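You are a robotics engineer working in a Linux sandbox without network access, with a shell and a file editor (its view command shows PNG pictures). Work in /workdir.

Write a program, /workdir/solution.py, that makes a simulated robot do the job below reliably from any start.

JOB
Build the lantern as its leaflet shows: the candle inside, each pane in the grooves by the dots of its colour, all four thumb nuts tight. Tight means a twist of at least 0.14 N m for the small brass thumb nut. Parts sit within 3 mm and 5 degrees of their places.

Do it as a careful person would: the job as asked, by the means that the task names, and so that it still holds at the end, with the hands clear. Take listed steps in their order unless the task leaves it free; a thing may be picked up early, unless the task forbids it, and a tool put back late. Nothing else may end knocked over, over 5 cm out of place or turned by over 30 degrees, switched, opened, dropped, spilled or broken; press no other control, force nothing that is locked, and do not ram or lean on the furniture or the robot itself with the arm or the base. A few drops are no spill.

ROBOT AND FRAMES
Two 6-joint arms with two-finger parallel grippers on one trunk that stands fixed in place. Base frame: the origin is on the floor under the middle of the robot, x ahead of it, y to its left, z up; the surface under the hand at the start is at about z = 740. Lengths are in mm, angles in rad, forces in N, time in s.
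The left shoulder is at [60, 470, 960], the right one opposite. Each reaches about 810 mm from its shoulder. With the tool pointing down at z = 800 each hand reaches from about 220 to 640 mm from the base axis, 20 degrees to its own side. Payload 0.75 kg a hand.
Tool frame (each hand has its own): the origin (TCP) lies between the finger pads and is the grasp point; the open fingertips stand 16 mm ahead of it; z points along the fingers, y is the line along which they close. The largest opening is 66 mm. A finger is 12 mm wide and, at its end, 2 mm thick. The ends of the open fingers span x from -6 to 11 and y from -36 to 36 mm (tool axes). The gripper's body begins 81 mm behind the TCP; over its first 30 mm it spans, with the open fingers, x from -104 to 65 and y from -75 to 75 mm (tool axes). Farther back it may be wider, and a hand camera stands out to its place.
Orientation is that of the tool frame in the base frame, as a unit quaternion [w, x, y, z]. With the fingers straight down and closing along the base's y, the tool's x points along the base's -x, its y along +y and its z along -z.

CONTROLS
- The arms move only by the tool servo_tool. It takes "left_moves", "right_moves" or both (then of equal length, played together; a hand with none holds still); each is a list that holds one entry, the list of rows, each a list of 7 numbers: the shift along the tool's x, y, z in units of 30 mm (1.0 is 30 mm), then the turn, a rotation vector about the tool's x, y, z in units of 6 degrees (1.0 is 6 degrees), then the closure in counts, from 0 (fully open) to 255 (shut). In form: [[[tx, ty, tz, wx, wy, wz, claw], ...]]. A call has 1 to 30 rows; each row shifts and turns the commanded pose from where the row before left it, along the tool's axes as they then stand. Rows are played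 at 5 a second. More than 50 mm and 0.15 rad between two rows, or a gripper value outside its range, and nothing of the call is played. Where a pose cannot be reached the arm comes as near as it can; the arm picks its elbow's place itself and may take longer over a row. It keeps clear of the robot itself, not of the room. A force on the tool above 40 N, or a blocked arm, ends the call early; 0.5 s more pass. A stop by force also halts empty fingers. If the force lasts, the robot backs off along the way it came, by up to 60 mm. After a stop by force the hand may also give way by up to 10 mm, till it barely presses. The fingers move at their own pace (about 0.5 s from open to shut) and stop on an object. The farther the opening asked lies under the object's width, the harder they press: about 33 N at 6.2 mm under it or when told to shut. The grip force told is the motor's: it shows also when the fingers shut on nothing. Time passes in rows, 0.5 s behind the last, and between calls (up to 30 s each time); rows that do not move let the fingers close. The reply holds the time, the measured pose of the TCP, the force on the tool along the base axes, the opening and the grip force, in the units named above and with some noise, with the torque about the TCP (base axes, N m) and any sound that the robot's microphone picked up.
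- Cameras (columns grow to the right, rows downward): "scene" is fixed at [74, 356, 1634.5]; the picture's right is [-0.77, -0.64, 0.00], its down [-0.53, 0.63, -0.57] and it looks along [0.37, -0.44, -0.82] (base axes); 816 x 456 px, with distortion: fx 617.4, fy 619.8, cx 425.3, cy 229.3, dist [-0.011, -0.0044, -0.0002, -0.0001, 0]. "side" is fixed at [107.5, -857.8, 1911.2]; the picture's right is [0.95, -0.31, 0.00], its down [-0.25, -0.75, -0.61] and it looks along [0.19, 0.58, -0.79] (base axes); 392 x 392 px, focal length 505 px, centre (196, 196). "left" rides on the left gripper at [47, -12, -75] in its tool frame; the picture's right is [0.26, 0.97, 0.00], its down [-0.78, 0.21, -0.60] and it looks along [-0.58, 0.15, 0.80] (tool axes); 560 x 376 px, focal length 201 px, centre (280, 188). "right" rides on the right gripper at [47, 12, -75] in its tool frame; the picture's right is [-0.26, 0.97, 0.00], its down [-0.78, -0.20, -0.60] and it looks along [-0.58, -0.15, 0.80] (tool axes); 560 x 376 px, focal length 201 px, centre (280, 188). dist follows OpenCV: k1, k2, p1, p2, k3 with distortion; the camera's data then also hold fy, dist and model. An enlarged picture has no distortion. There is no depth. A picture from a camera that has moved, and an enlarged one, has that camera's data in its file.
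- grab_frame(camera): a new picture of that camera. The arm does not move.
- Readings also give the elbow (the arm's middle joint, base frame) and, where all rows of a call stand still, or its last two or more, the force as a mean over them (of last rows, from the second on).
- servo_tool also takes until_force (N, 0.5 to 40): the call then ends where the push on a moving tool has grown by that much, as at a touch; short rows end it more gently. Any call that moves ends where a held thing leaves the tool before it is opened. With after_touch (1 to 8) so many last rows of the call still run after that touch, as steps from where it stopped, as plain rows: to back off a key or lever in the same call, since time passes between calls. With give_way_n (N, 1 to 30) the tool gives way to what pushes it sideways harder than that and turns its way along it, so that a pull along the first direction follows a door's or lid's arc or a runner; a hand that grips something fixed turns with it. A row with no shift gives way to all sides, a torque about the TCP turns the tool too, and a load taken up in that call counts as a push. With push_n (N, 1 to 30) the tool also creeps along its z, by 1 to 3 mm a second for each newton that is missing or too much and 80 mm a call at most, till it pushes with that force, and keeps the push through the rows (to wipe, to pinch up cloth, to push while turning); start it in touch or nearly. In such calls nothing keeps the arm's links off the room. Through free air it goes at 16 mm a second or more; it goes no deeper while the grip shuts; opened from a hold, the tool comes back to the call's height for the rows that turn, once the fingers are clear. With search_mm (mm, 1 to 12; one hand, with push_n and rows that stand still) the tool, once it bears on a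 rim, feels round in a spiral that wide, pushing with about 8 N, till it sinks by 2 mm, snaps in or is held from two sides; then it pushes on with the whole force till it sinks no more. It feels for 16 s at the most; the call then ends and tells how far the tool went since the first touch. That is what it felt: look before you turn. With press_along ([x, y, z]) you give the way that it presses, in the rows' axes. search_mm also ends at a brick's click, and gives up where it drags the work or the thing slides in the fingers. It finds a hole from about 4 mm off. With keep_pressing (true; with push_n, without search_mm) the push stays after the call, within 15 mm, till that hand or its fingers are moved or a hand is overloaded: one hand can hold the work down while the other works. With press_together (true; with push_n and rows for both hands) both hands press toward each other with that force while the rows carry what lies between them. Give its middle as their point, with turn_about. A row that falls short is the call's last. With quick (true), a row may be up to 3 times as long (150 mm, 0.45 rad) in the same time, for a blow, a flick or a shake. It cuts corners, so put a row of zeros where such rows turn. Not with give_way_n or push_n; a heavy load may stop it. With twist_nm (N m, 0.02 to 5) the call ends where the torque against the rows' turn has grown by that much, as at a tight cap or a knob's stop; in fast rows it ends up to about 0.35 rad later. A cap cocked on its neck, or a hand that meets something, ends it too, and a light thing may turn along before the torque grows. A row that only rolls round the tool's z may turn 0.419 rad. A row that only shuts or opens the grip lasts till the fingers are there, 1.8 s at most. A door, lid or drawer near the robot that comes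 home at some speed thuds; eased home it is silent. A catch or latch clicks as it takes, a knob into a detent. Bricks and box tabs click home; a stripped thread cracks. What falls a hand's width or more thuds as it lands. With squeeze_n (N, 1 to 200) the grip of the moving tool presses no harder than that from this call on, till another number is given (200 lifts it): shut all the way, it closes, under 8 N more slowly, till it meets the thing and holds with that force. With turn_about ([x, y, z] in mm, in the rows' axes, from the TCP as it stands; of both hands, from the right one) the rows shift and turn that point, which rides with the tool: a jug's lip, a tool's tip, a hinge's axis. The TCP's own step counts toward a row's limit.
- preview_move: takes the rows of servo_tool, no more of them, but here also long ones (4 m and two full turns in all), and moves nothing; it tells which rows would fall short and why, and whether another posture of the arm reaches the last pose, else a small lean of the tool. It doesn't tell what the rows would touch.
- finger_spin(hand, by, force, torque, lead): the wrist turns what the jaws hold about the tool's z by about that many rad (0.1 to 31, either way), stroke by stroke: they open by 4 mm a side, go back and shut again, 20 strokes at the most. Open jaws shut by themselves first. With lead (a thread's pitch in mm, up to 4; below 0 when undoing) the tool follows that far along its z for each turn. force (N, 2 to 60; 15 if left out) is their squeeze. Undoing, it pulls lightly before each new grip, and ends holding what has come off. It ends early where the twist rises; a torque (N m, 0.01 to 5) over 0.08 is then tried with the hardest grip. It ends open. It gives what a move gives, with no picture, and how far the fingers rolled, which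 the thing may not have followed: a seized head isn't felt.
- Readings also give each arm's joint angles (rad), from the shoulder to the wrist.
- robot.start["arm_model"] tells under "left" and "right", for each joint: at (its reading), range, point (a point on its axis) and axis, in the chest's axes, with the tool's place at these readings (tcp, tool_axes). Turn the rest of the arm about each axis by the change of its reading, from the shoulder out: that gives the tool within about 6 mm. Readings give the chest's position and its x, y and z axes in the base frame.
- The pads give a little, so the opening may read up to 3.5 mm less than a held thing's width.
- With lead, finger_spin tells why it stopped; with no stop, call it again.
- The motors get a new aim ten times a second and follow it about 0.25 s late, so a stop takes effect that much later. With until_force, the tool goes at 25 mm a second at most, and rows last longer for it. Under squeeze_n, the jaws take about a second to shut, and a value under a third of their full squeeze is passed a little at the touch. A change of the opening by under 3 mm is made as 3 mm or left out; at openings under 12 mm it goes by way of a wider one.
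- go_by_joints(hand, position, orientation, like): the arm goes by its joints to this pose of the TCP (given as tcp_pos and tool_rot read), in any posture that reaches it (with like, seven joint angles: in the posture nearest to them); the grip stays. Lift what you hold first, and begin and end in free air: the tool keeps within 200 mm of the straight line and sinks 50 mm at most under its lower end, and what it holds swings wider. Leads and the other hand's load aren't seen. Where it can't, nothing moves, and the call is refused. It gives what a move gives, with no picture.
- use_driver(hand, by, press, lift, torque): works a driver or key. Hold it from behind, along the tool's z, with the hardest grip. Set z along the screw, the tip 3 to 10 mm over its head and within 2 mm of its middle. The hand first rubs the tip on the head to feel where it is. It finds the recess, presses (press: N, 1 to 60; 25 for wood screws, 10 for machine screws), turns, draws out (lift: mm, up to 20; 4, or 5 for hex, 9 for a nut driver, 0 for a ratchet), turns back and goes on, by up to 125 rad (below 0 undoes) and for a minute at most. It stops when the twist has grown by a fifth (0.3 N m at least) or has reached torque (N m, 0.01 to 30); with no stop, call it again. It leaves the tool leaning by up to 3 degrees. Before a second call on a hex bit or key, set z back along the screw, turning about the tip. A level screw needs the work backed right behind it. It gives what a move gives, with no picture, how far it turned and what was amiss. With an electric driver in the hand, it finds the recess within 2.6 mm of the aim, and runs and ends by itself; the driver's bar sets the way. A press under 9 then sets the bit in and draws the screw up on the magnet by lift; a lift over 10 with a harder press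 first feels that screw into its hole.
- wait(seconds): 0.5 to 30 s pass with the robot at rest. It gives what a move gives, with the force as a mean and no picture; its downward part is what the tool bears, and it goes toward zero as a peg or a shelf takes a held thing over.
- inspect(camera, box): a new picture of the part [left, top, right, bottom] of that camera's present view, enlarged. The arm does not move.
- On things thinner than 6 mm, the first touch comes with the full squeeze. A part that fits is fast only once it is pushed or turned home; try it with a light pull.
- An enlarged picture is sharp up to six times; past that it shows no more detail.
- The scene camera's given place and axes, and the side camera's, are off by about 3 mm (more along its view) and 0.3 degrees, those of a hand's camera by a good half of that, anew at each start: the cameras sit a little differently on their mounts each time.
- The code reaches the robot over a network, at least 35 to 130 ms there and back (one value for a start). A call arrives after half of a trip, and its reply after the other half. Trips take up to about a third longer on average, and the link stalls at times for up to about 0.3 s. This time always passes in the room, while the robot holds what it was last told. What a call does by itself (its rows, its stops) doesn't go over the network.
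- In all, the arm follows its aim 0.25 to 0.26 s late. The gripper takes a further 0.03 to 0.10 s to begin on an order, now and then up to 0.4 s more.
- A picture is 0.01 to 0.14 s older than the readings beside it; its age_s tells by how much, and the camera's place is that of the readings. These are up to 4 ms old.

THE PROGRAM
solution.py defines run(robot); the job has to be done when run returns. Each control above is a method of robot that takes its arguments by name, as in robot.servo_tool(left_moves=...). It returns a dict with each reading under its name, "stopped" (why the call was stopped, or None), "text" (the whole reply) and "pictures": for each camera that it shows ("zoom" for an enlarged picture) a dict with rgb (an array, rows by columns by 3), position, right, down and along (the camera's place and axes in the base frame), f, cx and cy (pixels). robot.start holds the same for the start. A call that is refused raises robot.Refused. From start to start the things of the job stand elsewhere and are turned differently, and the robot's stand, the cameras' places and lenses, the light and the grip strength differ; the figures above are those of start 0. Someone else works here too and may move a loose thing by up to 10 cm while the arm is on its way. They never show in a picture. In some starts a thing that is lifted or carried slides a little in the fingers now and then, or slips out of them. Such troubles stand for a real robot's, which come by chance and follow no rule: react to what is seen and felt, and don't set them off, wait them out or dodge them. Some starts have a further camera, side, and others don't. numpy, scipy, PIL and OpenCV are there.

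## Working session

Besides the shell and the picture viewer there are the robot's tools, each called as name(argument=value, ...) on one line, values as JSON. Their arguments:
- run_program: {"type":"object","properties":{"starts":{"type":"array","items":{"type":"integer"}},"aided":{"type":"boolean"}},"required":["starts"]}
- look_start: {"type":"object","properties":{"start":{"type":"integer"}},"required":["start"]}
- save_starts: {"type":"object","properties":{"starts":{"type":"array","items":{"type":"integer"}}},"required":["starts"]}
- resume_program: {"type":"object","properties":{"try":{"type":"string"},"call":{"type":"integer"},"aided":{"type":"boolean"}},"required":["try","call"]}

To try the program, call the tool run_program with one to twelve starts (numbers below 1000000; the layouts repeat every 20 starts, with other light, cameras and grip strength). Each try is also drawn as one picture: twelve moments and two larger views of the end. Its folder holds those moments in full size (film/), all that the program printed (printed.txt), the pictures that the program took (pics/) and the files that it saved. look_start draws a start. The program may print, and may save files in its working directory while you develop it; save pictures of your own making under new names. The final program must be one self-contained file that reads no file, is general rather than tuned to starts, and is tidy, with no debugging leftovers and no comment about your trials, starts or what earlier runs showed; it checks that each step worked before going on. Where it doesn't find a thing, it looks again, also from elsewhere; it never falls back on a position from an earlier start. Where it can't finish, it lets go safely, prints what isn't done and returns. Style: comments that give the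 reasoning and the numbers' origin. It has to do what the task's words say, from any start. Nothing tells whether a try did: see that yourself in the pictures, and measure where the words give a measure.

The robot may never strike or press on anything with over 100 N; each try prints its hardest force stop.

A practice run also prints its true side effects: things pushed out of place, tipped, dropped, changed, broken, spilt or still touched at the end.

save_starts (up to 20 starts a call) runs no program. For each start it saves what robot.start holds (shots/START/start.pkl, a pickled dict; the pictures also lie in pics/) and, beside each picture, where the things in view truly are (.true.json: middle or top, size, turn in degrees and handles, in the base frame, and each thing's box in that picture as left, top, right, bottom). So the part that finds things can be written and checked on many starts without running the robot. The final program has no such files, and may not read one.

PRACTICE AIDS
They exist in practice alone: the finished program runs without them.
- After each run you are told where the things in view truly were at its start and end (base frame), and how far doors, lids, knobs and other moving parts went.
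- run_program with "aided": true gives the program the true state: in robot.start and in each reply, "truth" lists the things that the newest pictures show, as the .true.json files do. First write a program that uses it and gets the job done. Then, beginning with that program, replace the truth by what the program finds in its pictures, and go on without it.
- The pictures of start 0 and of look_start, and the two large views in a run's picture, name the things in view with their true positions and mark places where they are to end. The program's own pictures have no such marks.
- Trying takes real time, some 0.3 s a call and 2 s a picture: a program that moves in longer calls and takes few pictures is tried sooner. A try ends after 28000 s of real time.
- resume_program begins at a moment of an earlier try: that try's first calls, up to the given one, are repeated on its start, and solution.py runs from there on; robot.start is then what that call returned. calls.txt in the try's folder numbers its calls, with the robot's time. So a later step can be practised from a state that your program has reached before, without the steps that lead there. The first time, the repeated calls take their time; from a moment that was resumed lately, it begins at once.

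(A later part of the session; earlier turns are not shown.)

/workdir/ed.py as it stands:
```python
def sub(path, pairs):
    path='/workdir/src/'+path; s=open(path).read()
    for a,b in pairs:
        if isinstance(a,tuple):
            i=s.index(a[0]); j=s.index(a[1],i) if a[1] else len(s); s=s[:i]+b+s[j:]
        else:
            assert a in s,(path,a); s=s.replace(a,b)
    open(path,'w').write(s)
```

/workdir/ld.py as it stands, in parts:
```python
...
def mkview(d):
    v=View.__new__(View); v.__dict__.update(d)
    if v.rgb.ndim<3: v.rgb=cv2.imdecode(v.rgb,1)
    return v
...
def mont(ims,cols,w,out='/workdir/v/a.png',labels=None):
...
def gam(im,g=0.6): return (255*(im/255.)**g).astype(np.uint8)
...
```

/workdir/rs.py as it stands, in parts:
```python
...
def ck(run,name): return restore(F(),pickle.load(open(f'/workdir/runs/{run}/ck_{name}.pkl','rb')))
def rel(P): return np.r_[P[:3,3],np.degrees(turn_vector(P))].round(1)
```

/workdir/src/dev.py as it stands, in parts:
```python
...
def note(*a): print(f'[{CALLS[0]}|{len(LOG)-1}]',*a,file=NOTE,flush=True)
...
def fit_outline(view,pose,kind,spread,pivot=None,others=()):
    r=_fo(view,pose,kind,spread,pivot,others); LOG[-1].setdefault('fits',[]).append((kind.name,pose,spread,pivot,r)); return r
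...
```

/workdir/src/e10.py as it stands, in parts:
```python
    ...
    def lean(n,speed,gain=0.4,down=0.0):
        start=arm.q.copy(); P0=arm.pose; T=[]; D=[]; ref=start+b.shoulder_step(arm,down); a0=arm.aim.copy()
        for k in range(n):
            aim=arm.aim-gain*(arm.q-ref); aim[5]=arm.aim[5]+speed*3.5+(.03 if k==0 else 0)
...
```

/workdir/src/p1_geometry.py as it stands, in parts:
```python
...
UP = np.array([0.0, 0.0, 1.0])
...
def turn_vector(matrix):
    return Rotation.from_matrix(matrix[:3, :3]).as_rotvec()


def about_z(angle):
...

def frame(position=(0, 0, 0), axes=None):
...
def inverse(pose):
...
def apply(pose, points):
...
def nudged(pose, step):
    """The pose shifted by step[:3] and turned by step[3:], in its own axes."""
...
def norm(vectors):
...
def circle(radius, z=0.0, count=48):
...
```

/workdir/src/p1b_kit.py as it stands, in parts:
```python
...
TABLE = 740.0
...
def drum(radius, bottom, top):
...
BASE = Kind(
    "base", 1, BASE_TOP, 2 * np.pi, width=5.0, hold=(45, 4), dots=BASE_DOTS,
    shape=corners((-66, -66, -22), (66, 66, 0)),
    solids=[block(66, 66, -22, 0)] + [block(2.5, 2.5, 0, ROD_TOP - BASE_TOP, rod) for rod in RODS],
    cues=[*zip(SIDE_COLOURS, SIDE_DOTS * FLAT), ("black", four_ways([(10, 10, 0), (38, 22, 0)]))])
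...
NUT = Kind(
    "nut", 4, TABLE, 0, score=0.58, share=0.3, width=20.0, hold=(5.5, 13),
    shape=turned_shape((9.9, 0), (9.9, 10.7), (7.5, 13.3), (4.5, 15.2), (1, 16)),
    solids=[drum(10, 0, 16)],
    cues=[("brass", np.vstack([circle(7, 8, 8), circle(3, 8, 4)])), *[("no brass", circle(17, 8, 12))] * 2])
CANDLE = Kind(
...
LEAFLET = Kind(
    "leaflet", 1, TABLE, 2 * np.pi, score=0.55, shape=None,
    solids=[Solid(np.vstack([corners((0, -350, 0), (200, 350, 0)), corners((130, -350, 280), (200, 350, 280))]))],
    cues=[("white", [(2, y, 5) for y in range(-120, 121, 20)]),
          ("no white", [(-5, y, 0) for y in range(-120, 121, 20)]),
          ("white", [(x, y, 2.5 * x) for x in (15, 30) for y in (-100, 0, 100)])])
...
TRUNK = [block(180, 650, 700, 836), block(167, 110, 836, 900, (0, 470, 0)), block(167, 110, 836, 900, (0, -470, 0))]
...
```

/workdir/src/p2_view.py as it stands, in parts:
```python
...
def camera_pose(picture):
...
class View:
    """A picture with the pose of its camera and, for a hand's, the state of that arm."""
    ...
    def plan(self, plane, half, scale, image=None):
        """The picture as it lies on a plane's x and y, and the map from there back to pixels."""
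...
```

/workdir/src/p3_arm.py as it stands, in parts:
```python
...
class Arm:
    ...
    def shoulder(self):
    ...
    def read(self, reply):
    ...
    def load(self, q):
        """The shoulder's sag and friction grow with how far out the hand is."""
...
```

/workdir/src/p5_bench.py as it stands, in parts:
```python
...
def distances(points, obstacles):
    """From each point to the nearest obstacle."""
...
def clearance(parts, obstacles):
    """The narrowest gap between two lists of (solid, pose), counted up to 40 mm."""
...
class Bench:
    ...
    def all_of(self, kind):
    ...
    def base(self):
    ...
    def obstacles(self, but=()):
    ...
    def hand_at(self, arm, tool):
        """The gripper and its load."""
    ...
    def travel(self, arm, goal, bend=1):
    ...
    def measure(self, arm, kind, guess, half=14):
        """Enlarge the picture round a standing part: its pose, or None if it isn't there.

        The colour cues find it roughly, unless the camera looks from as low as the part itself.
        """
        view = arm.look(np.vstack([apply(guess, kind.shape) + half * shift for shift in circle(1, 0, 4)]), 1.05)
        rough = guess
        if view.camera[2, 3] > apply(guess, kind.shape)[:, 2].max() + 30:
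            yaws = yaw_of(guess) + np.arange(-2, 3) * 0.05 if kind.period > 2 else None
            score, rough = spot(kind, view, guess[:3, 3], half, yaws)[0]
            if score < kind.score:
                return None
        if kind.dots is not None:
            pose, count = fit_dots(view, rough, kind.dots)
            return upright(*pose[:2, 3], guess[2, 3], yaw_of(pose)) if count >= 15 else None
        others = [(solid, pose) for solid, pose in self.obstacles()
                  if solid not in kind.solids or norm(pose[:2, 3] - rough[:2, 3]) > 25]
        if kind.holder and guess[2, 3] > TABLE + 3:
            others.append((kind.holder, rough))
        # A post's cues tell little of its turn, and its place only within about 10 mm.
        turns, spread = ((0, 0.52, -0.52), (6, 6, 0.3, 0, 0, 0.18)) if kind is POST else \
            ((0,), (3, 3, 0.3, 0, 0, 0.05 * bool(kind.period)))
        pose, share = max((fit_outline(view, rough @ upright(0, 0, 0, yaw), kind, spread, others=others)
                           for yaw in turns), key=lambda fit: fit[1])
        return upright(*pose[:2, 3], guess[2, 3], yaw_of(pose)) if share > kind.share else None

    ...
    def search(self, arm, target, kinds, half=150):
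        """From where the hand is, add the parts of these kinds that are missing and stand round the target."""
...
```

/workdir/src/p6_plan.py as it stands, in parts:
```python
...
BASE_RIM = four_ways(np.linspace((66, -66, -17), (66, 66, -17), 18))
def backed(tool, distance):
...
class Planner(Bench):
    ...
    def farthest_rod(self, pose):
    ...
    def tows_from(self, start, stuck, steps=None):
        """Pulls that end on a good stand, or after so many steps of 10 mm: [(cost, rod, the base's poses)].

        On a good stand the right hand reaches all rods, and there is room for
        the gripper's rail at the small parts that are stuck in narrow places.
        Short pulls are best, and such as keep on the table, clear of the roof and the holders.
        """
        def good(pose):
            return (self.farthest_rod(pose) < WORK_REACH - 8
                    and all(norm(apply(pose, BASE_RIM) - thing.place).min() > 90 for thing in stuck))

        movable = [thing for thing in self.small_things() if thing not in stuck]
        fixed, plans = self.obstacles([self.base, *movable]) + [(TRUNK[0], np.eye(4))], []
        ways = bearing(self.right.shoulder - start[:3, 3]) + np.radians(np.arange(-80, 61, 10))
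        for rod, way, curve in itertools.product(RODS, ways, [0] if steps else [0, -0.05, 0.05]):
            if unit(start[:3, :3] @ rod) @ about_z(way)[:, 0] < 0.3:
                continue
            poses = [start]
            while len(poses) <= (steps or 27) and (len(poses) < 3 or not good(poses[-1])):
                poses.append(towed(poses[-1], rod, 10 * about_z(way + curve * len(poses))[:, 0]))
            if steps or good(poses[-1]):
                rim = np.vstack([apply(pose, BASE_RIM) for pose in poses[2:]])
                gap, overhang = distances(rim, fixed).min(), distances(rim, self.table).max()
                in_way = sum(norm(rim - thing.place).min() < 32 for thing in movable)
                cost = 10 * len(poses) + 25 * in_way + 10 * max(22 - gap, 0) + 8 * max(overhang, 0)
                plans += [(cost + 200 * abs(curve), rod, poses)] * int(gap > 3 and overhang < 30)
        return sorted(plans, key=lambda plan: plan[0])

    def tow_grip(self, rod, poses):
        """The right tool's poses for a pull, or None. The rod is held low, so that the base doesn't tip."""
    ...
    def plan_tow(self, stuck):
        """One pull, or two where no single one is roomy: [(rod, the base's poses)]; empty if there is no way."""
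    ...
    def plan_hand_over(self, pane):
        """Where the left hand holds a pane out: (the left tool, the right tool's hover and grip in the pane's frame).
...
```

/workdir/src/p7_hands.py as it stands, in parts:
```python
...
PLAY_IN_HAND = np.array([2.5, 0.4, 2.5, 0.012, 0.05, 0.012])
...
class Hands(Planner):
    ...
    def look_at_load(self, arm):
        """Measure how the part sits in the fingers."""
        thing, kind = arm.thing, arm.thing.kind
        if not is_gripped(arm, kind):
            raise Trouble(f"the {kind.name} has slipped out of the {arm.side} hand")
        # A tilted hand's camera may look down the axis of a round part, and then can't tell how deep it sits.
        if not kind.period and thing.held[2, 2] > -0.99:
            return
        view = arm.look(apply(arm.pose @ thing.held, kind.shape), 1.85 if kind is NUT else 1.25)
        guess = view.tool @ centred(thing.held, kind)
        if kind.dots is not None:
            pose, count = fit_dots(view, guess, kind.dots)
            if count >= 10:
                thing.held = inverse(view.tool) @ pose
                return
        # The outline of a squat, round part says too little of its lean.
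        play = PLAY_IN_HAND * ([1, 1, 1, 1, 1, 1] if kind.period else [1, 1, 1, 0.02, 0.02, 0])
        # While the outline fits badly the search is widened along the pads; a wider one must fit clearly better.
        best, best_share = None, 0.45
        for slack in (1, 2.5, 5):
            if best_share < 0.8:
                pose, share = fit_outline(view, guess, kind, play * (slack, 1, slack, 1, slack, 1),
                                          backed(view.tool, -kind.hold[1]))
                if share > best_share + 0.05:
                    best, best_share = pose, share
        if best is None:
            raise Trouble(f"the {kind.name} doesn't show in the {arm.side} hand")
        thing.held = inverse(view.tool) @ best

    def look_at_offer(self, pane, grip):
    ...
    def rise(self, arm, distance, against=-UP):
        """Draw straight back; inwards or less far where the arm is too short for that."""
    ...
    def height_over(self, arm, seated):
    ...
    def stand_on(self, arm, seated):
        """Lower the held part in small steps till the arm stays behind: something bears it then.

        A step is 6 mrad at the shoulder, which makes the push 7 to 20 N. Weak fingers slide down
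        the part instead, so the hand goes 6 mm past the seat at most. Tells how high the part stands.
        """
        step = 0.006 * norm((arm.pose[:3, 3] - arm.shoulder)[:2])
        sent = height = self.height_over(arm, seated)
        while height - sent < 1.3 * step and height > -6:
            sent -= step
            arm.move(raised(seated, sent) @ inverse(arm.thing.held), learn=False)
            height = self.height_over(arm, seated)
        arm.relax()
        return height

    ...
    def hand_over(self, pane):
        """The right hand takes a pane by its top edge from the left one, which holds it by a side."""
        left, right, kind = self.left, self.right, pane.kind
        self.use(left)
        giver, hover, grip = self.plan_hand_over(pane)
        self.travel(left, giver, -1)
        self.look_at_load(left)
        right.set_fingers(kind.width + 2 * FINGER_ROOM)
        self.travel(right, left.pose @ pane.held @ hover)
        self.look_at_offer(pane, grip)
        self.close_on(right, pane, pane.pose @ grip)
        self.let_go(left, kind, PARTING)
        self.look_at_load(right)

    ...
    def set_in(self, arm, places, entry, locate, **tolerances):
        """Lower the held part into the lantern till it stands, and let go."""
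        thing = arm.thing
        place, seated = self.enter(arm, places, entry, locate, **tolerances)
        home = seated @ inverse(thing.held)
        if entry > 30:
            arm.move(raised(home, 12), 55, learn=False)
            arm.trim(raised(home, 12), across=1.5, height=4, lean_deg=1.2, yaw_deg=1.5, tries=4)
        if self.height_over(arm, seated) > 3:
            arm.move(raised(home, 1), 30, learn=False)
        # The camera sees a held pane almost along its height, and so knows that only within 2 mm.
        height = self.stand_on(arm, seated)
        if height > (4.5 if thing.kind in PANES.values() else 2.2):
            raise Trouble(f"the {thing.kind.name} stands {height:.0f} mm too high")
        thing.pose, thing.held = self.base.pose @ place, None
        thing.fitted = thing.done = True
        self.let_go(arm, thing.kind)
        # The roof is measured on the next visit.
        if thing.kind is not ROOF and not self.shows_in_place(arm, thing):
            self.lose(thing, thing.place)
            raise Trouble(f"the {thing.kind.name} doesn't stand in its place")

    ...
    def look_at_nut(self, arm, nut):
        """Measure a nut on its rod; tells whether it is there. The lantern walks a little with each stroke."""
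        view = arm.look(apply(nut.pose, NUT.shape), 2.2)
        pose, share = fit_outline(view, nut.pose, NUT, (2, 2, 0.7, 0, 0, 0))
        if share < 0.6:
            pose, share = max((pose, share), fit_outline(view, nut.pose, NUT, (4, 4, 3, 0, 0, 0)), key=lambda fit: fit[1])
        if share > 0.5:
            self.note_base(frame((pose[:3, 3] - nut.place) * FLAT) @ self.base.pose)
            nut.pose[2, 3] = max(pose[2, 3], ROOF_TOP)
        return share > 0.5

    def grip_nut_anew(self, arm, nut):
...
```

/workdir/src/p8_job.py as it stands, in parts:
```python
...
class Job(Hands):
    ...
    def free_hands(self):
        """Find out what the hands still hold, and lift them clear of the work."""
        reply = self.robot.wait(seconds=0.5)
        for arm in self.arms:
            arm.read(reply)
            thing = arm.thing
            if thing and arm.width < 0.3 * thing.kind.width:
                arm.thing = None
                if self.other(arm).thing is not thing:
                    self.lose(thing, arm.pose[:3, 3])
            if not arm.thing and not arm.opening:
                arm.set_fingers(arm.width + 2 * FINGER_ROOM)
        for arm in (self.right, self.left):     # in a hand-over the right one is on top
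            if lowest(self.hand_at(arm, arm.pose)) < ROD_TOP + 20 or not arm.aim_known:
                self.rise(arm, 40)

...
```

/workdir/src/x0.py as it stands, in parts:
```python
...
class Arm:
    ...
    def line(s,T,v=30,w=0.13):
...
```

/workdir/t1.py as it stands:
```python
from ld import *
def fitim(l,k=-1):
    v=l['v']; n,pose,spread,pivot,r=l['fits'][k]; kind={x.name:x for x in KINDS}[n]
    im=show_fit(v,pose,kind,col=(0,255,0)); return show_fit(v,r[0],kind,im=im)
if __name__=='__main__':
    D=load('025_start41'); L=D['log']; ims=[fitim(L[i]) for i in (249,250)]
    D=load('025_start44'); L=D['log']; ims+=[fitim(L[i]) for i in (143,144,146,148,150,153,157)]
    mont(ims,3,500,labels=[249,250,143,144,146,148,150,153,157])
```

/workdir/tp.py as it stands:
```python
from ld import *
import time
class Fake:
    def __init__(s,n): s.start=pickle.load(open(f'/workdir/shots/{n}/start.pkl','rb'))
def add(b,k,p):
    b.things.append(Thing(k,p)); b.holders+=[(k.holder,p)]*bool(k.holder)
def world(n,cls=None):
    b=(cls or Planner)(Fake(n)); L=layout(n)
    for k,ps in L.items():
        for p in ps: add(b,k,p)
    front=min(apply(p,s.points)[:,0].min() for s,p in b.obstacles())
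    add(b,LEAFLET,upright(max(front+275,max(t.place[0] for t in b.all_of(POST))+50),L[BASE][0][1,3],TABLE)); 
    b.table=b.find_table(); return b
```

View /workdir/v/a.png

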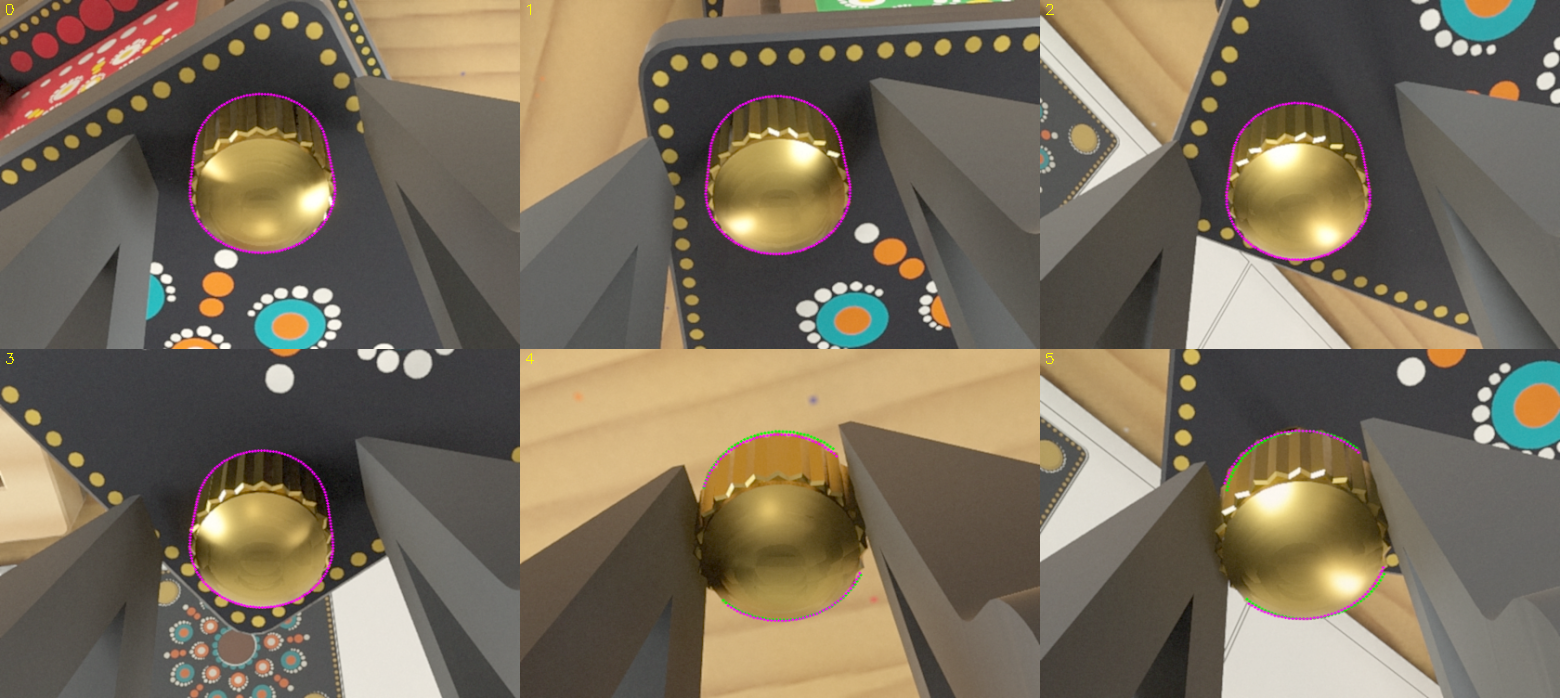

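```bash
cd /workdir && cat > t2.py <<'P'
from t1 import *
import dataclasses
rim=lambda r,z,n=24:np.array([(p,np.cross(UP,p),UP) for p in circle(r,z,n)])
Ks=dict(plain=NUT,r90=dataclasses.replace(NUT,marks=rim(8.8,11.6)),r91=dataclasses.replace(NUT,marks=rim(9.1,11,48)))
res={k:[] for k in Ks}; odd=[]
for n in (48,49,50,51,52,53,57,59):
    D=load(f'027_start{n}')
    for i,l in enumerate(D['log']):
        if 'nut' in l['tag'] and 'fits' in l and l['fits'][0][0]=='nut' and l['fits'][0][3] is not None and l['v'].tool[2,3]>850:
            _,pose,spread,pivot,r=l['fits'][0]; v=l['v']; row=[]
            for k,K in Ks.items():
                P,s=fit_outline(v,pose,K,spread,pivot); h=apply(inverse(v.tool),P[:3,3]); res[k].append(np.r_[h,s]); row.append(np.r_[h,s])
            g=apply(inverse(v.tool),pose[:3,3]); a=[apply(inverse(v.tool),f[-1][0][:3,3]) for f in l['fits']]
            if max(norm(x[:3]-g) for x in row)>2.5 or max(norm(x-g) for x in a)>2.5: print(n,i,g.round(1),*[x.round(2) for x in row],[(x.round(1).tolist(),round(f[-1][1],2)) for x,f in zip(a,l['fits'])])
for k,v in res.items(): v=np.array(v); print(k,len(v),np.median(v,0),np.median(abs(np.diff(v,axis=0)),0))
P
time python3 t2.py
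```

```text
48 205 [-2.2  0.  18.6] [-2.28 -0.18 21.78  0.78] [-2.25 -0.12 21.64  0.71] [-2.13 -0.08 21.46  0.62] [([-2.3, -0.2, 21.8], np.float64(0.78)), ([-2.3, -0.2, 21.8], np.float64(0.79)), ([-2.3, -0.2, 21.8], np.float64(0.78))]
50 211 [-0.9  0.  19.7] [-0.92 -0.87 19.66  0.74] [-0.53 -0.72 19.09  0.67] [-0.85 -0.59 19.35  0.68] [([-0.9, -0.9, 19.7], np.float64(0.74)), ([-0.9, -0.9, 19.7], np.float64(0.74)), ([0.8, -0.3, 2.5], np.float64(0.52))]
50 215 [-1.2  0.  20.4] [-0.8  -0.82 19.44  0.65] [-0.54 -0.74 19.06  0.65] [-0.8  -0.55 19.2   0.64] [([-0.8, -0.8, 19.4], np.float64(0.65)), ([-0.8, -0.8, 19.5], np.float64(0.63)), ([0.9, -0.2, 2.3], np.float64(0.58))]
50 217 [-0.8 -0.  19.4] [-0.73 -0.83 19.36  0.71] [-0.39 -0.73 18.81  0.66] [-0.8  -0.56 19.24  0.63] [([-0.7, -0.8, 19.4], np.float64(0.71)), ([-0.7, -0.8, 19.3], np.float64(0.71)), ([-2.3, -0.9, 9.2], np.float64(0.44))]
50 234 [-1.   0.  19.1] [-0.91 -0.85 19.14  0.77] [-0.62 -0.77 18.67  0.68] [-1.06 -0.69 19.14  0.66] [([-0.9, -0.9, 19.1], np.float64(0.77)), ([-4.1, -1.3, 12.5], np.float64(0.58)), ([-4.1, -1.3, 12.4], np.float64(0.6))]
50 236 [-0.9  0.  19.1] [-0.86 -0.79 19.08  0.73] [-0.56 -0.56 18.41  0.65] [-0.97 -0.66 18.98  0.69] [([-0.9, -0.8, 19.1], np.float64(0.73)), ([-2.3, -0.8, 8.5], np.float64(0.58)), ([-2.3, -0.7, 8.5], np.float64(0.6))]
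51 163 [-1.7  0.  19.8] [-2.08 -0.63 20.73  0.72] [-1.91 -0.5  20.53  0.64] [-1.96 -0.52 20.35  0.6 ] [([-2.1, -0.6, 20.7], np.float64(0.72)), ([-0.2, -0.5, 3.5], np.float64(0.65)), ([-0.1, -0.5, 3.4], np.float64(0.69))]
51 165 [-2.1  0.  20.7] [-2.11 -0.38 20.77  0.74] [-1.82 -0.28 20.29  0.68] [-1.93 -0.38 20.38  0.64] [([-2.1, -0.4, 20.8], np.float64(0.74)), ([-2.1, -0.4, 20.7], np.float64(0.74)), ([-0.3, -0.5, 3.7], np.float64(0.72))]
51 167 [-2.1  0.  20.8] [-2.25 -0.63 21.07  0.68] [-1.95 -0.55 20.62  0.63] [-2.06 -0.53 20.56  0.61] [([-2.2, -0.6, 21.1], np.float64(0.68)), ([-2.3, -0.6, 21.1], np.float64(0.7)), ([-0.4, -0.2, 3.8], np.float64(0.65))]
51 169 [-2.2  0.  21.1] [-2.22 -0.45 20.96  0.7 ] [-1.86 -0.36 20.35  0.7 ] [-2.04 -0.47 20.34  0.6 ] [([-2.2, -0.5, 21.0], np.float64(0.7)), ([-2.2, -0.5, 21.0], np.float64(0.72)), ([-0.2, -0.4, 3.5], np.float64(0.65))]
51 171 [-2.2  0.  21. ] [-2.26 -0.61 21.05  0.66] [-2.06 -0.58 20.72  0.7 ] [-2.02 -0.48 20.41  0.64] [([-2.3, -0.6, 21.0], np.float64(0.66)), ([-1.6, -0.5, 6.3], np.float64(0.52)), ([-1.5, -0.5, 6.3], np.float64(0.53))]
51 173 [-2.3  0.  21. ] [-2.17 -0.6  20.89  0.76] [-1.93 -0.43 20.53  0.65] [-2.1  -0.51 20.66  0.63] [([-2.2, -0.6, 20.9], np.float64(0.76)), ([-2.2, -0.6, 21.0], np.float64(0.73)), ([0.9, 0.2, 1.0], np.float64(0.56))]
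51 177 [-2.2  0.  21. ] [-2.04 -0.41 20.69  0.73] [-1.76 -0.18 20.14  0.65] [-2.14 -0.43 20.7   0.63] [([-2.0, -0.4, 20.7], np.float64(0.73)), ([-2.1, -0.4, 20.7], np.float64(0.72)), ([-0.0, -0.3, 3.0], np.float64(0.65))]
51 200 [-1.4 -0.  20.1] [-1.4  -0.69 20.03  0.77] [-1.35 -0.69 20.07  0.7 ] [-1.57 -0.52 20.05  0.63] [([-1.4, -0.7, 20.0], np.float64(0.77)), ([-5.9, -0.8, 17.1], np.float64(0.42)), ([-1.5, -0.7, 20.1], np.float64(0.75))]
51 206 [-1.3 -0.  19.8] [-6.7  -1.53 18.06  0.59] [-1.22 -0.65 19.73  0.73] [-1.52 -0.43 19.86  0.74] [([-6.7, -1.5, 18.1], np.float64(0.59)), ([-6.6, -1.5, 17.9], np.float64(0.56)), ([-6.7, -1.6, 18.1], np.float64(0.56))]
51 208 [-6.7 -0.  18.1] [-1.25 -0.37 19.46  0.81] [-0.94 -0.24 19.    0.73] [-1.42 -0.38 19.63  0.76] [([-1.3, -0.4, 19.5], np.float64(0.81))]
51 210 [-1.3 -0.  19.5] [-6.21 -1.16 17.49  0.47] [-1.18 -0.61 19.63  0.7 ] [-1.48 -0.43 19.81  0.72] [([-6.2, -1.2, 17.5], np.float64(0.47)), ([-6.2, -1.1, 17.4], np.float64(0.46)), ([-6.5, -1.3, 17.8], np.float64(0.38))]
51 228 [-0.5  0.  20.4] [-0.5  -0.78 20.72  0.74] [-0.32 -0.75 20.45  0.69] [-0.39 -0.45 20.06  0.66] [([-0.5, -0.8, 20.7], np.float64(0.74)), ([-2.4, -0.9, 11.2], np.float64(0.65)), ([-2.4, -0.9, 11.1], np.float64(0.64))]
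51 230 [-0.5  0.  20.7] [-0.47 -0.69 20.61  0.69] [-0.29 -0.62 20.34  0.65] [-0.41 -0.42 20.08  0.74] [([-0.5, -0.7, 20.6], np.float64(0.69)), ([-2.3, -0.9, 11.0], np.float64(0.64)), ([-2.3, -0.9, 10.9], np.float64(0.62))]
53 183 [ 0.5  0.  18.9] [ 0.05 -0.91 19.69  0.76] [ 0.3  -0.88 19.32  0.73] [-0.08 -0.79 19.6   0.72] [([0.1, -0.9, 19.7], np.float64(0.76)), ([0.1, -0.9, 19.6], np.float64(0.74)), ([1.6, 0.0, 2.8], np.float64(0.66))]
53 202 [-0.7  0.  18.9] [-0.84 -0.93 19.13  0.75] [-0.53 -0.89 18.72  0.64] [-0.99 -0.85 19.24  0.67] [([-0.8, -0.9, 19.1], np.float64(0.75)), ([-0.8, -0.9, 19.1], np.float64(0.74)), ([-2.3, -0.9, 8.8], np.float64(0.61))]
53 240 [-1.9 -0.  19.7] [-1.66 -0.74 19.23  0.73] [-1.51 -0.64 19.    0.68] [-1.82 -0.66 19.28  0.65] [([-1.7, -0.7, 19.2], np.float64(0.73)), ([-3.7, -1.2, 9.9], np.float64(0.65)), ([-3.5, -1.2, 9.5], np.float64(0.64))]
59 179 [-1.9  0.  22.4] [-0.65 -0.59 19.59  0.8 ] [-0.37 -0.56 19.22  0.78] [-0.95 -0.64 19.95  0.7 ] [([-0.6, -0.6, 19.6], np.float64(0.8)), ([-1.4, -0.4, 7.5], np.float64(0.68)), ([-0.5, -0.2, 5.7], np.float64(0.63))]
plain 97 [-1.13 -0.63 19.69  0.76] [0.18 0.08 0.29 0.05]
r90 97 [-0.87 -0.53 19.38  0.7 ] [0.17 0.09 0.31 0.04]
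r91 97 [-1.17 -0.55 19.73  0.68] [0.14 0.05 0.25 0.04]
real	0m52.451s
user	0m50.432s
sys	0m1.159s
```

```bash
cd /workdir && cat > t2.py <<'P'
from t1 import *
import dataclasses,collections
rim=lambda r,z,n=24:np.array([(p,np.cross(UP,p),UP) for p in circle(r,z,n)])
K=dataclasses.replace(NUT,marks=rim(9.1,11,48))
S=collections.defaultdict(list)
for n in range(48,60):
    D=pickle.load(open(f'runs/027_start{n}/log.pkl','rb'))
    for i,l in enumerate(D['log']):
        if 'fits' not in l: continue
        nm,pose,spread,pivot,r=l['fits'][0]; side=l['view']['side']
        if pivot is not None: S[(nm.split()[-1],side,'offer' if spread[1]==2 else 'load')].append(max(f[-1][1] for f in l['fits']))
        elif nm=='nut' and i%2==0:
            v=mkview(l['view']); P,s=fit_outline(v,pose,K,spread); w='rod' if pose[2,3]>800 else 'table'
            if r[1]>.3: S[(nm,w,'old')].append(r[1]); S[(nm,w,'new')].append(s); S[(nm,w,'shift')].append(norm((P-r[0])[:3,3]))
for k,v in S.items(): print(k,len(v),np.percentile(v,[0,2,10,50,90,100]).round(2))
P
time python3 t2.py; grep -n "green\|TROUBLE" runs/027_start56/note.txt | tail -22 | cut -c1-200
```

```text
('nut', 'table', 'old') 113 [0.42 0.44 0.46 0.65 0.8  0.89]
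('nut', 'table', 'new') 113 [0.38 0.39 0.42 0.59 0.72 0.81]
('nut', 'table', 'shift') 113 [0.01 0.02 0.05 0.18 0.6  3.67]
('nut', 'right', 'load') 189 [0.47 0.63 0.71 0.81 0.88 0.92]
('candle', 'right', 'load') 60 [0.95 0.97 0.99 1.   1.   1.  ]
('post', 'right', 'load') 139 [0.66 0.68 0.72 0.76 0.81 0.87]
('pane', 'left', 'load') 75 [0.57 0.59 0.77 0.87 0.96 0.99]
('pane', 'right', 'offer') 37 [0.25 0.56 0.75 0.89 0.96 0.97]
('pane', 'right', 'load') 154 [0.64 0.7  0.8  0.87 0.93 0.96]
('roof', 'right', 'load') 14 [0.77 0.78 0.81 0.86 0.91 0.95]
('nut', 'rod', 'old') 190 [0.58 0.61 0.67 0.72 0.78 0.83]
('nut', 'rod', 'new') 190 [0.56 0.58 0.61 0.66 0.69 0.76]
('nut', 'rod', 'shift') 190 [0.05 0.07 0.09 0.2  0.53 5.2 ]
('candle', 'left', 'load') 10 [0.99 0.99 0.99 1.   1.   1.  ]
('nut', 'left', 'load') 4 [0.78 0.78 0.8  0.86 0.9  0.91]
158:[339|119] look_again green pane [542.9  15.7] moved 2.6 [1.0]
161:[346|120] look_at_load green pane at [-31.1   0.7  17.8] foot [48.5  0.1 65.9] lean [-58.8   0.8] w 1.7 [0.55, 0.52, 0.57]
163:[349|121] look_at_load green pane at [-20.2   0.7   7.9] foot [42.1  0.5 77. ] lean [-42.    0.2] w 1.7 [0.44, 0.44, 0.59]
164:[350|121] TROUBLE 9green Trouble('the right hand has no free way to [431. -68. 946.]') advance set_pane hand_over travel
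167:[358|123] look_at_load green pane at [-24.    0.4  21.8] foot [40.7  1.4 88.6] lean [-44.1  -0.9] w 1.7 [0.55, 0.59, 0.62]
168:[361|124] TROUBLE 11green Trouble("the right hand doesn't see the green pane held out to it") advance set_pane hand_over look_at_offer
169:[363|124] TROUBLE 12recover Trouble('the right hand has no free way to [ 290. -420. 1020.]') recover search_base lookout use park travel
170:[365|124] TROUBLE 13recover Trouble('the right hand has no free way to [ 290. -420. 1020.]') recover search_base lookout use park travel
171:[367|124] TROUBLE 14recover Trouble('the right hand has no free way to [ 290. -420. 1020.]') recover search_base lookout use park travel
172:[369|124] TROUBLE 15recover Trouble('the right hand has no free way to [ 290. -420. 1020.]') recover search_base lookout use park travel
173:[370|124] TROUBLE 16recover Trouble('the right hand has no free way to [ 290. -420. 1020.]') recover search_base lookout use park travel
174:[371|124] TROUBLE 17withdraw Trouble('the left hand has no free way to [ 470.  290. 1030.]') withdraw set_aside use park travel
real	1m11.006s
user	1m5.088s
sys	0m5.781s
```

```bash
cd /workdir && for n in 48 49 58; do grep -B7 "too high" runs/027_start$n/note.txt | grep "height_over\|TROUBLE" | cut -c1-130; echo; done; python3 - <<'P'
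import glob,re,numpy as np
F=[]
for f in glob.glob('/workdir/runs/027_*/note.txt'):
    L=open(f).read().split('\n')
    for i,l in enumerate(L):
        if 'shows_in_place' in l:
            j=i-1
            while 'height_over' not in L[j]: j-=1
            m=re.search(r'height_over (\S+) .* F \[(.*)\]',L[j]); F.append((l.split()[2] if 'pane' not in l else 'pane',float(m.group(1)),eval(m.group(2))[2]))
for k in ('post','pane','candle'):
    v=np.array([x[1:] for x in F if x[0]==k]); print(k,len(v),np.percentile(v,[0,10,50,90,100],axis=0).T.round(1))
P
```

```text
[267|98] height_over 130.2 off [  1.3  -0.5 130.2  -0.7   0.3  -0.3] F [-14.7, -15.5, -5.8]
[268|98] height_over 116.7 off [ -0.3  -0.6 116.7   0.2   1.5  -0.3] F [3.3, 3.2, 3.6]
[269|98] height_over 15.8 off [-0.  -0.8 15.8  0.1  0.4 -0. ] F [-0.2, -0.1, 5.3]
[270|98] height_over 3.6 off [ 0.3 -0.5  3.6  0.1  0.3 -0.1] F [-3.8, -4.2, 5.5]
[271|98] height_over 3.3 off [ 0.1 -0.4  3.3  0.1  0.3 -0.1] F [-5.0, -3.9, -4.4]
[272|98] height_over 3.2 off [ 0.3 -0.6  3.2 -0.   0.3 -0.1] F [-3.5, -2.9, 2.1]
[273|98] TROUBLE 5post Trouble('the post stands 3 mm too high') advance set_post set_in

[517|163] height_over 110.5 off [ -0.5   1.7 110.5   0.9  -0.4  -0. ] F [0.1, 0.9, -2.4]
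[518|163] height_over 96.4 off [-0.7 -0.2 96.4 -0.5 -0.4  0. ] F [-8.5, -10.1, -2.9]
[519|163] height_over 14.5 off [ 1.2  1.2 14.5  0.3 -0.3  0.3] F [2.6, 4.6, 4.0]
[520|163] height_over 4.2 off [ 0.7  1.   4.2  0.5 -0.1 -0.1] F [3.1, 3.2, 3.6]
[521|163] height_over 5.5 off [-0.5  1.7  5.5  0.4  0.1  0.2] F [-10.3, -9.9, -0.7]
[522|163] TROUBLE 13blue Trouble('the blue pane stands 5 mm too high') advance set_pane set_in

[274|98] height_over 119.3 off [ -0.1   1.1 119.3   0.4   1.    0.3] F [-10.1, -12.1, -3.2]
[276|98] height_over 15.2 off [-0.2  0.9 15.2  0.5  0.4 -0.2] F [-5.2, -6.0, 3.7]
[277|98] height_over 7.4 off [ 0.7 -0.1  7.4  0.   0.  -0.1] F [-2.0, -1.1, 7.2]
[278|98] height_over 7.0 off [ 0.8  0.1  7.   0.1 -0.   0. ] F [1.7, 4.0, 1.7]
[279|98] height_over 3.0 off [ 0.8  0.1  3.1 -0.1 -0.2  0. ] F [2.4, 3.3, 3.6]
[280|98] height_over 2.9 off [ 0.9  0.1  2.9 -0.1 -0.2  0. ] F [-4.5, -4.7, 4.6]
[281|98] TROUBLE 9post Trouble('the post stands 3 mm too high') advance set_post set_in
[296|103] height_over 129.8 off [  0.1   0.1 129.8  -0.2  -0.4   0.2] F [2.4, 3.8, -3.1]
[297|103] height_over 116.7 off [ -0.7   0.9 116.7   0.7   0.8   0.2] F [-11.8, -15.5, -4.4]
[298|103] height_over 15.9 off [ 0.5  0.2 15.9  0.1 -0.  -0.5] F [-2.0, -0.8, 6.0]
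[299|103] height_over 4.2 off [0.8 0.2 4.2 0.2 0.2 0. ] F [-1.8, -1.2, 6.1]
[300|103] height_over 2.6 off [0.6 0.3 2.6 0.1 0.2 0. ] F [3.3, 4.7, -2.1]
[301|103] height_over 2.3 off [ 1.1 -0.   2.3  0.   0.   0.1] F [1.9, 2.7, 4.2]
[302|103] TROUBLE 11post Trouble('the post stands 2 mm too high') advance set_post set_in

post 40 [[-1.3 -0.4  0.1  0.5  0.7]
 [ 6.3  9.5 14.5 17.2 18.7]]
pane 36 [[-0.7  0.4  2.4  3.2  4.2]
 [ 3.9 11.4 14.3 17.5 18.2]]
candle 11 [[-1.1 -0.8 -0.4  0.   0.1]
 [ 9.6 11.  11.8 14.8 19.6]]
```

```bash
cd /workdir && python3 - <<'P'
from ed import sub
sub('p1b_kit.py',[("""    solids=[drum(10, 0, 16)],
""","""    solids=[drum(10, 0, 16)], marks=np.array([(point, np.cross(UP, point), UP) for point in circle(9.1, 11)]),
""")])
sub('p7_hands.py',[
(("        # The outline of a squat, round part says too little of its lean.","        if best is None:"),
"""        # The outline of a squat, round part says too little of its lean.
        play = PLAY_IN_HAND * ([1, 1, 1, 1, 1, 1] if kind.period else [1, 1, 1, 0.02, 0.02, 0])
        # While the outline fits badly, the search is widened along the pads, and then a tall part is
        # tried swung about them. A nut would have dropped out by then. A wider search must fit clearly better.
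        searches = [(slack, 0, 0.8) for slack in (1, 2.5, 5)[:1 if kind is NUT else 3]]
        searches += [(2, swing, 0.68) for swing in (0.3, -0.3, 0.6, -0.6, 0.9, -0.9) if kind.holder]
        best, best_share, pads = None, 0.42, backed(view.tool, -kind.hold[1])
        for slack, swing, good_enough in searches:
            if best_share < good_enough:
                swung = nudged(pads, (0, 0, 0, 0, swing, 0)) @ inverse(pads) @ guess
                pose, share = fit_outline(view, swung, kind, play * (slack, 1, slack, 1, slack, 1), pads)
                if share > best_share + 0.05:
                    best, best_share = pose, share
"""),
(("        A step is 6 mrad at the shoulder","            sent -= step"),
'''        A step is 6 mrad at the shoulder, which makes the push 7 to 20 N. While the motors show less, a
        joint may merely stick, and two more steps are tried. Weak fingers slide down the part instead,
        so the hand goes 6 mm past the seat at most. Tells how high the part stands.
        """
        step = 0.006 * norm((arm.pose[:3, 3] - arm.shoulder)[:2])
        sent = height = self.height_over(arm, seated)
        while height > -6 and height - sent < (1.3 if arm.reply[arm.side + "_ft_force"][2] > 7 else 3.3) * step:
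'''),
("""        # The camera sees a held pane almost along its height, and so knows that only within 2 mm.
        height = self.stand_on(arm, seated)
        if height > (4.5 if""","""        # The camera sees a held pane almost along its height, and so knows that only within 4 mm.
        height = self.stand_on(arm, seated)
        if height > (6.5 if"""),
("""        giver, hover, grip = self.plan_hand_over(pane)
        self.travel(left, giver, -1)
        self.look_at_load(left)
""","""        for _ in range(3):      # a pane that has swung on the way needs a new plan
            planned, (giver, hover, grip) = pane.held, self.plan_hand_over(pane)
            self.travel(left, giver, -1)
            self.look_at_load(left)
            if norm(turn_vector(inverse(planned) @ pane.held)) < 0.07:
                break
"""),
("if share < 0.6:\n            pose, share = max","if share < 0.55:\n            pose, share = max"),
("""        if share > 0.5:
            self.note_base""","""        if share > 0.47:
            self.note_base"""),
("        return share > 0.5\n","        return share > 0.47\n"),
])
sub('p5_bench.py',[("""        The colour cues find it roughly, unless the camera looks from as low as the part itself.
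""","""        The colour cues find it roughly, unless the camera looks from as low as the part itself,
        or the part has been stood on the table without its holder.
"""),
("""        rough = guess
        if view.camera[2, 3] > apply(guess, kind.shape)[:, 2].max() + 30:""","""        rough, set_aside = guess, kind.holder and guess[2, 3] < TABLE + 3
        if view.camera[2, 3] > apply(guess, kind.shape)[:, 2].max() + 30 and not set_aside:"""),
("        if kind.holder and guess[2, 3] > TABLE + 3:\n","        if kind.holder and not set_aside:\n")])
sub('p8_job.py',[("""        for arm in (self.right, self.left):     # in a hand-over the right one is on top
""","""        if clearance(*(self.hand_at(arm, arm.pose) for arm in self.arms)) < 15:
            self.rise(self.right, 60)           # in a hand-over the right hand is on top
        for arm in (self.right, self.left):
""")])
P
grep -n "def nudged" -A5 src/p1_geometry.py; cat rs.py; cat > t2.py <<'P'
from rs import *
import plot
b=ck('027_start54','2survey')
def drawb(b,extra=(),out='v/a.png'):
    im=np.full((700,1250,3),255,np.uint8); px=lambda p:np.c_[500-p[:,1],750-p[:,0]].round().astype(np.int32)
    for col,ss in (((200,200,200),b.table),((255,0,0),[(TRUNK[0],np.eye(4))]),((0,0,0),b.obstacles()),((0,0,255),extra)):
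        for s,p in ss: cv2.polylines(im,[cv2.convexHull(px(apply(p,s.points)))],True,col,1)
    cv2.circle(im,tuple(px(b.right.shoulder[None])[0]),556,(0,200,0),1)
    cv2.imwrite(out,im)
drawb(b); print(rel(b.all_of(LEAFLET)[0].pose), b.farthest_rod(b.base.pose))
P
python3 t2.py; python3 mont.py v/b.png 2 620 v/a.png shots/14/pics/000_scene.png
```

```text
55:def nudged(pose, step):
56-    """The pose shifted by step[:3] and turned by step[3:], in its own axes."""
57-    return pose @ frame(step[:3], turn(step[3:]))
58-
59-
60-def raised(pose, height):
"""offline restore of a checkpoint"""
from ld import *
src=open('/workdir/src/dev.py').read()
exec(src[src.index('KN={'):src.index('def checkpoint')]); exec(src[src.index('def restore'):src.index('def traced')].replace('Counting(robot)','robot').replace("CALLS[0]=st['call']; ",''))
class F: start={}
def ck(run,name): return restore(F(),pickle.load(open(f'/workdir/runs/{run}/ck_{name}.pkl','rb')))
def rel(P): return np.r_[P[:3,3],np.degrees(turn_vector(P))].round(1)
[649.  -44.2 740.    0.    0.    0.6] 702.1956318862846
```

View /workdir/v/b.png

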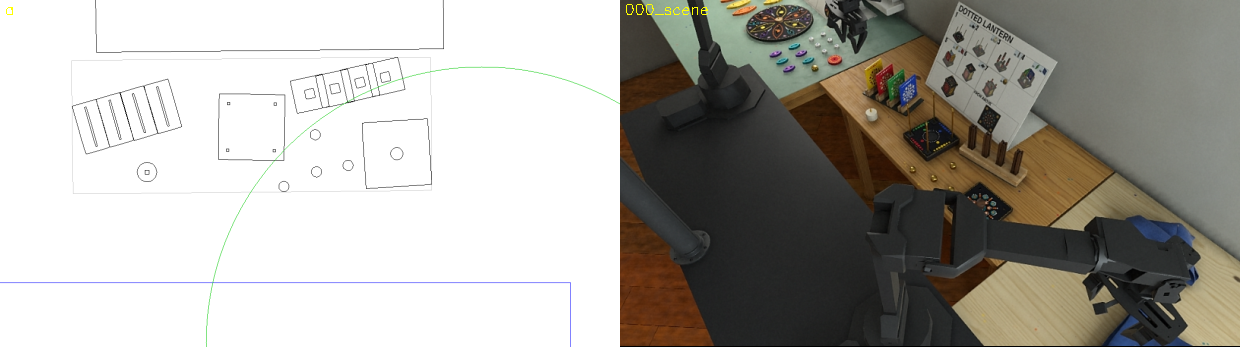

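```bash
cd /workdir && sed -i 's/int(gap > 3 and overhang < 30)/int(gap > 3 and overhang < 48)/' src/p6_plan.py && cat > t2b.py <<'P'
exec(open('t2.py').read())
for c,rod,poses in b.tows_from(b.base.pose,[])[:6]:
    rim=np.vstack([apply(p,BASE_RIM) for p in poses[2:]]); print(round(c),rod,len(poses),rel(poses[-1]),distances(rim,b.table).max().round(),bool(b.tow_grip(rod,poses)))
pl=b.plan_tow([]); print([(r,rel(p[-1])) for r,p in pl])
drawb(b,[(BASE.solids[0],p) for _,ps in pl for p in ps[::-4]])
P
python3 t2b.py; python3 - <<'P'
import json,glob
import numpy as np
t=json.load(open('/workdir/shots/14/pics/000_scene.true.json')); print(t.keys()); print([ (x['name'],x['centre'],x.get('size')) for x in t['things']][-8:])
P
```

```text
[649.  -44.2 740.    0.    0.    0.6] 702.1956318862846
[(array([ 47., -47.,   0.]), array([ 451.8,  -22. ,  762. ,   -0. ,   -0. , -101.2])), (array([ 47., -47.,   0.]), array([ 403.7, -134.9,  762. ,    0. ,    0. ,  -71.8]))]
dict_keys(['time_s', 'things'])
[('green pane', [525.0, 213.0, 798.0], [82.0, 3.0, 103.0]), ('battery candle', [406.0, 197.0, 761.0], [38.0, 38.0, 42.0]), ('lantern roof', [437.0, -306.0, 759.0], [132.0, 132.0, 38.0]), ('small brass thumb nut', [374.0, -78.0, 748.0], [20.0, 20.0, 16.0]), ('small brass thumb nut', [402.0, -144.0, 748.0], [20.0, 20.0, 16.0]), ('small brass thumb nut', [477.0, -142.0, 748.0], [20.0, 20.0, 16.0]), ('small brass thumb nut', [414.0, -208.0, 748.0], [20.0, 20.0, 16.0]), ('orange fabric paint', [260.0, -770.0, 779.0], [30.0, 30.0, 78.0])]
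```

View /workdir/v/a.png

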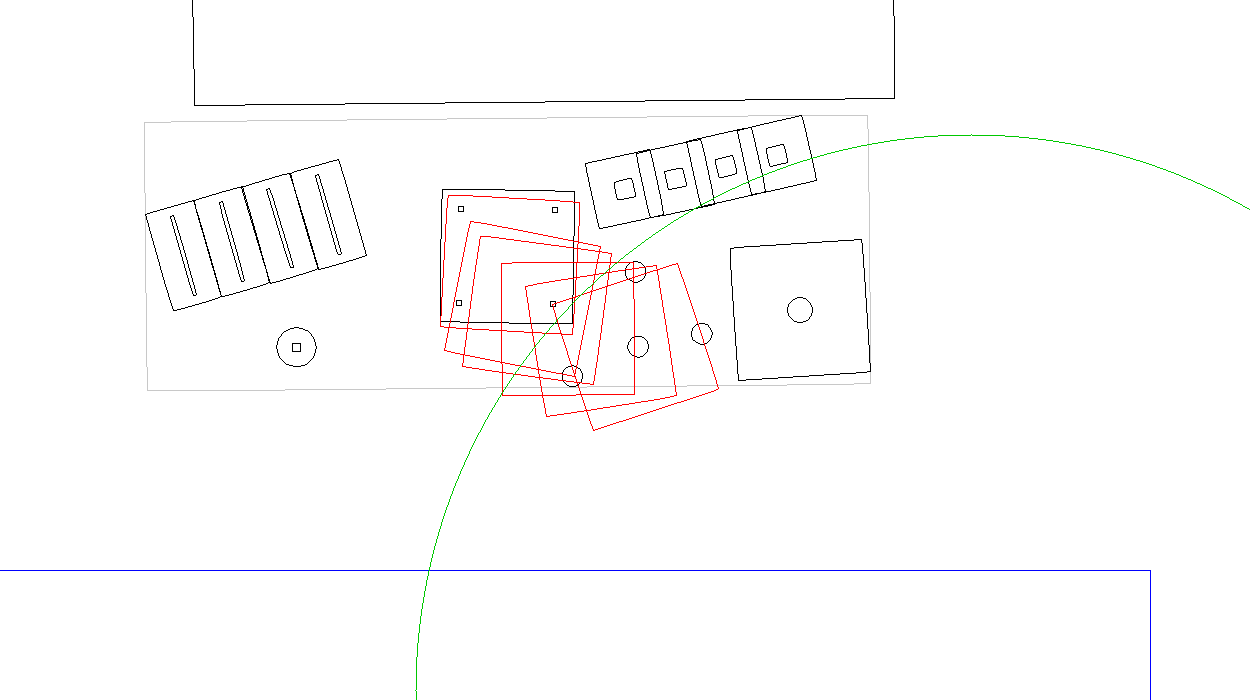

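```bash
cd /workdir && cat > t3.py <<'P'
from tp import *
ims=[]
for n in range(20):
    b=world(n); S=b.robot.start['pictures']['scene']; v=View(S,camera_pose(S))
    lo=b.table[0][0].points.min(0); hi=b.table[0][0].points.max(0); sq=b.table[0][1]
    lo=apply(sq,lo); hi=apply(sq,hi)
    P=frame((lo[0],(lo[1]+hi[1])/2,TABLE),about_z(np.pi/2)@np.diag([-1,1,-1.])); half=480
    flat,_=v.plan(P,half,.8); flat=np.ascontiguousarray(gam(flat))
    for d,col in ((0,(0,255,0)),(30,(255,255,255)),(60,(0,255,255))):
        for c in range(0,768,24): cv2.line(flat,(c,384+int(d*.8)),(c+8,384+int(d*.8)),col,1)
    for y in (lo[1],hi[1]): c=int(384-(y-P[1,3])*.8); cv2.line(flat,(c,300),(c,384),(0,255,0),1)
    ims.append(flat[340:460])
mont(ims,2,768)
P
python3 t3.py
```

```text
(no output)
```

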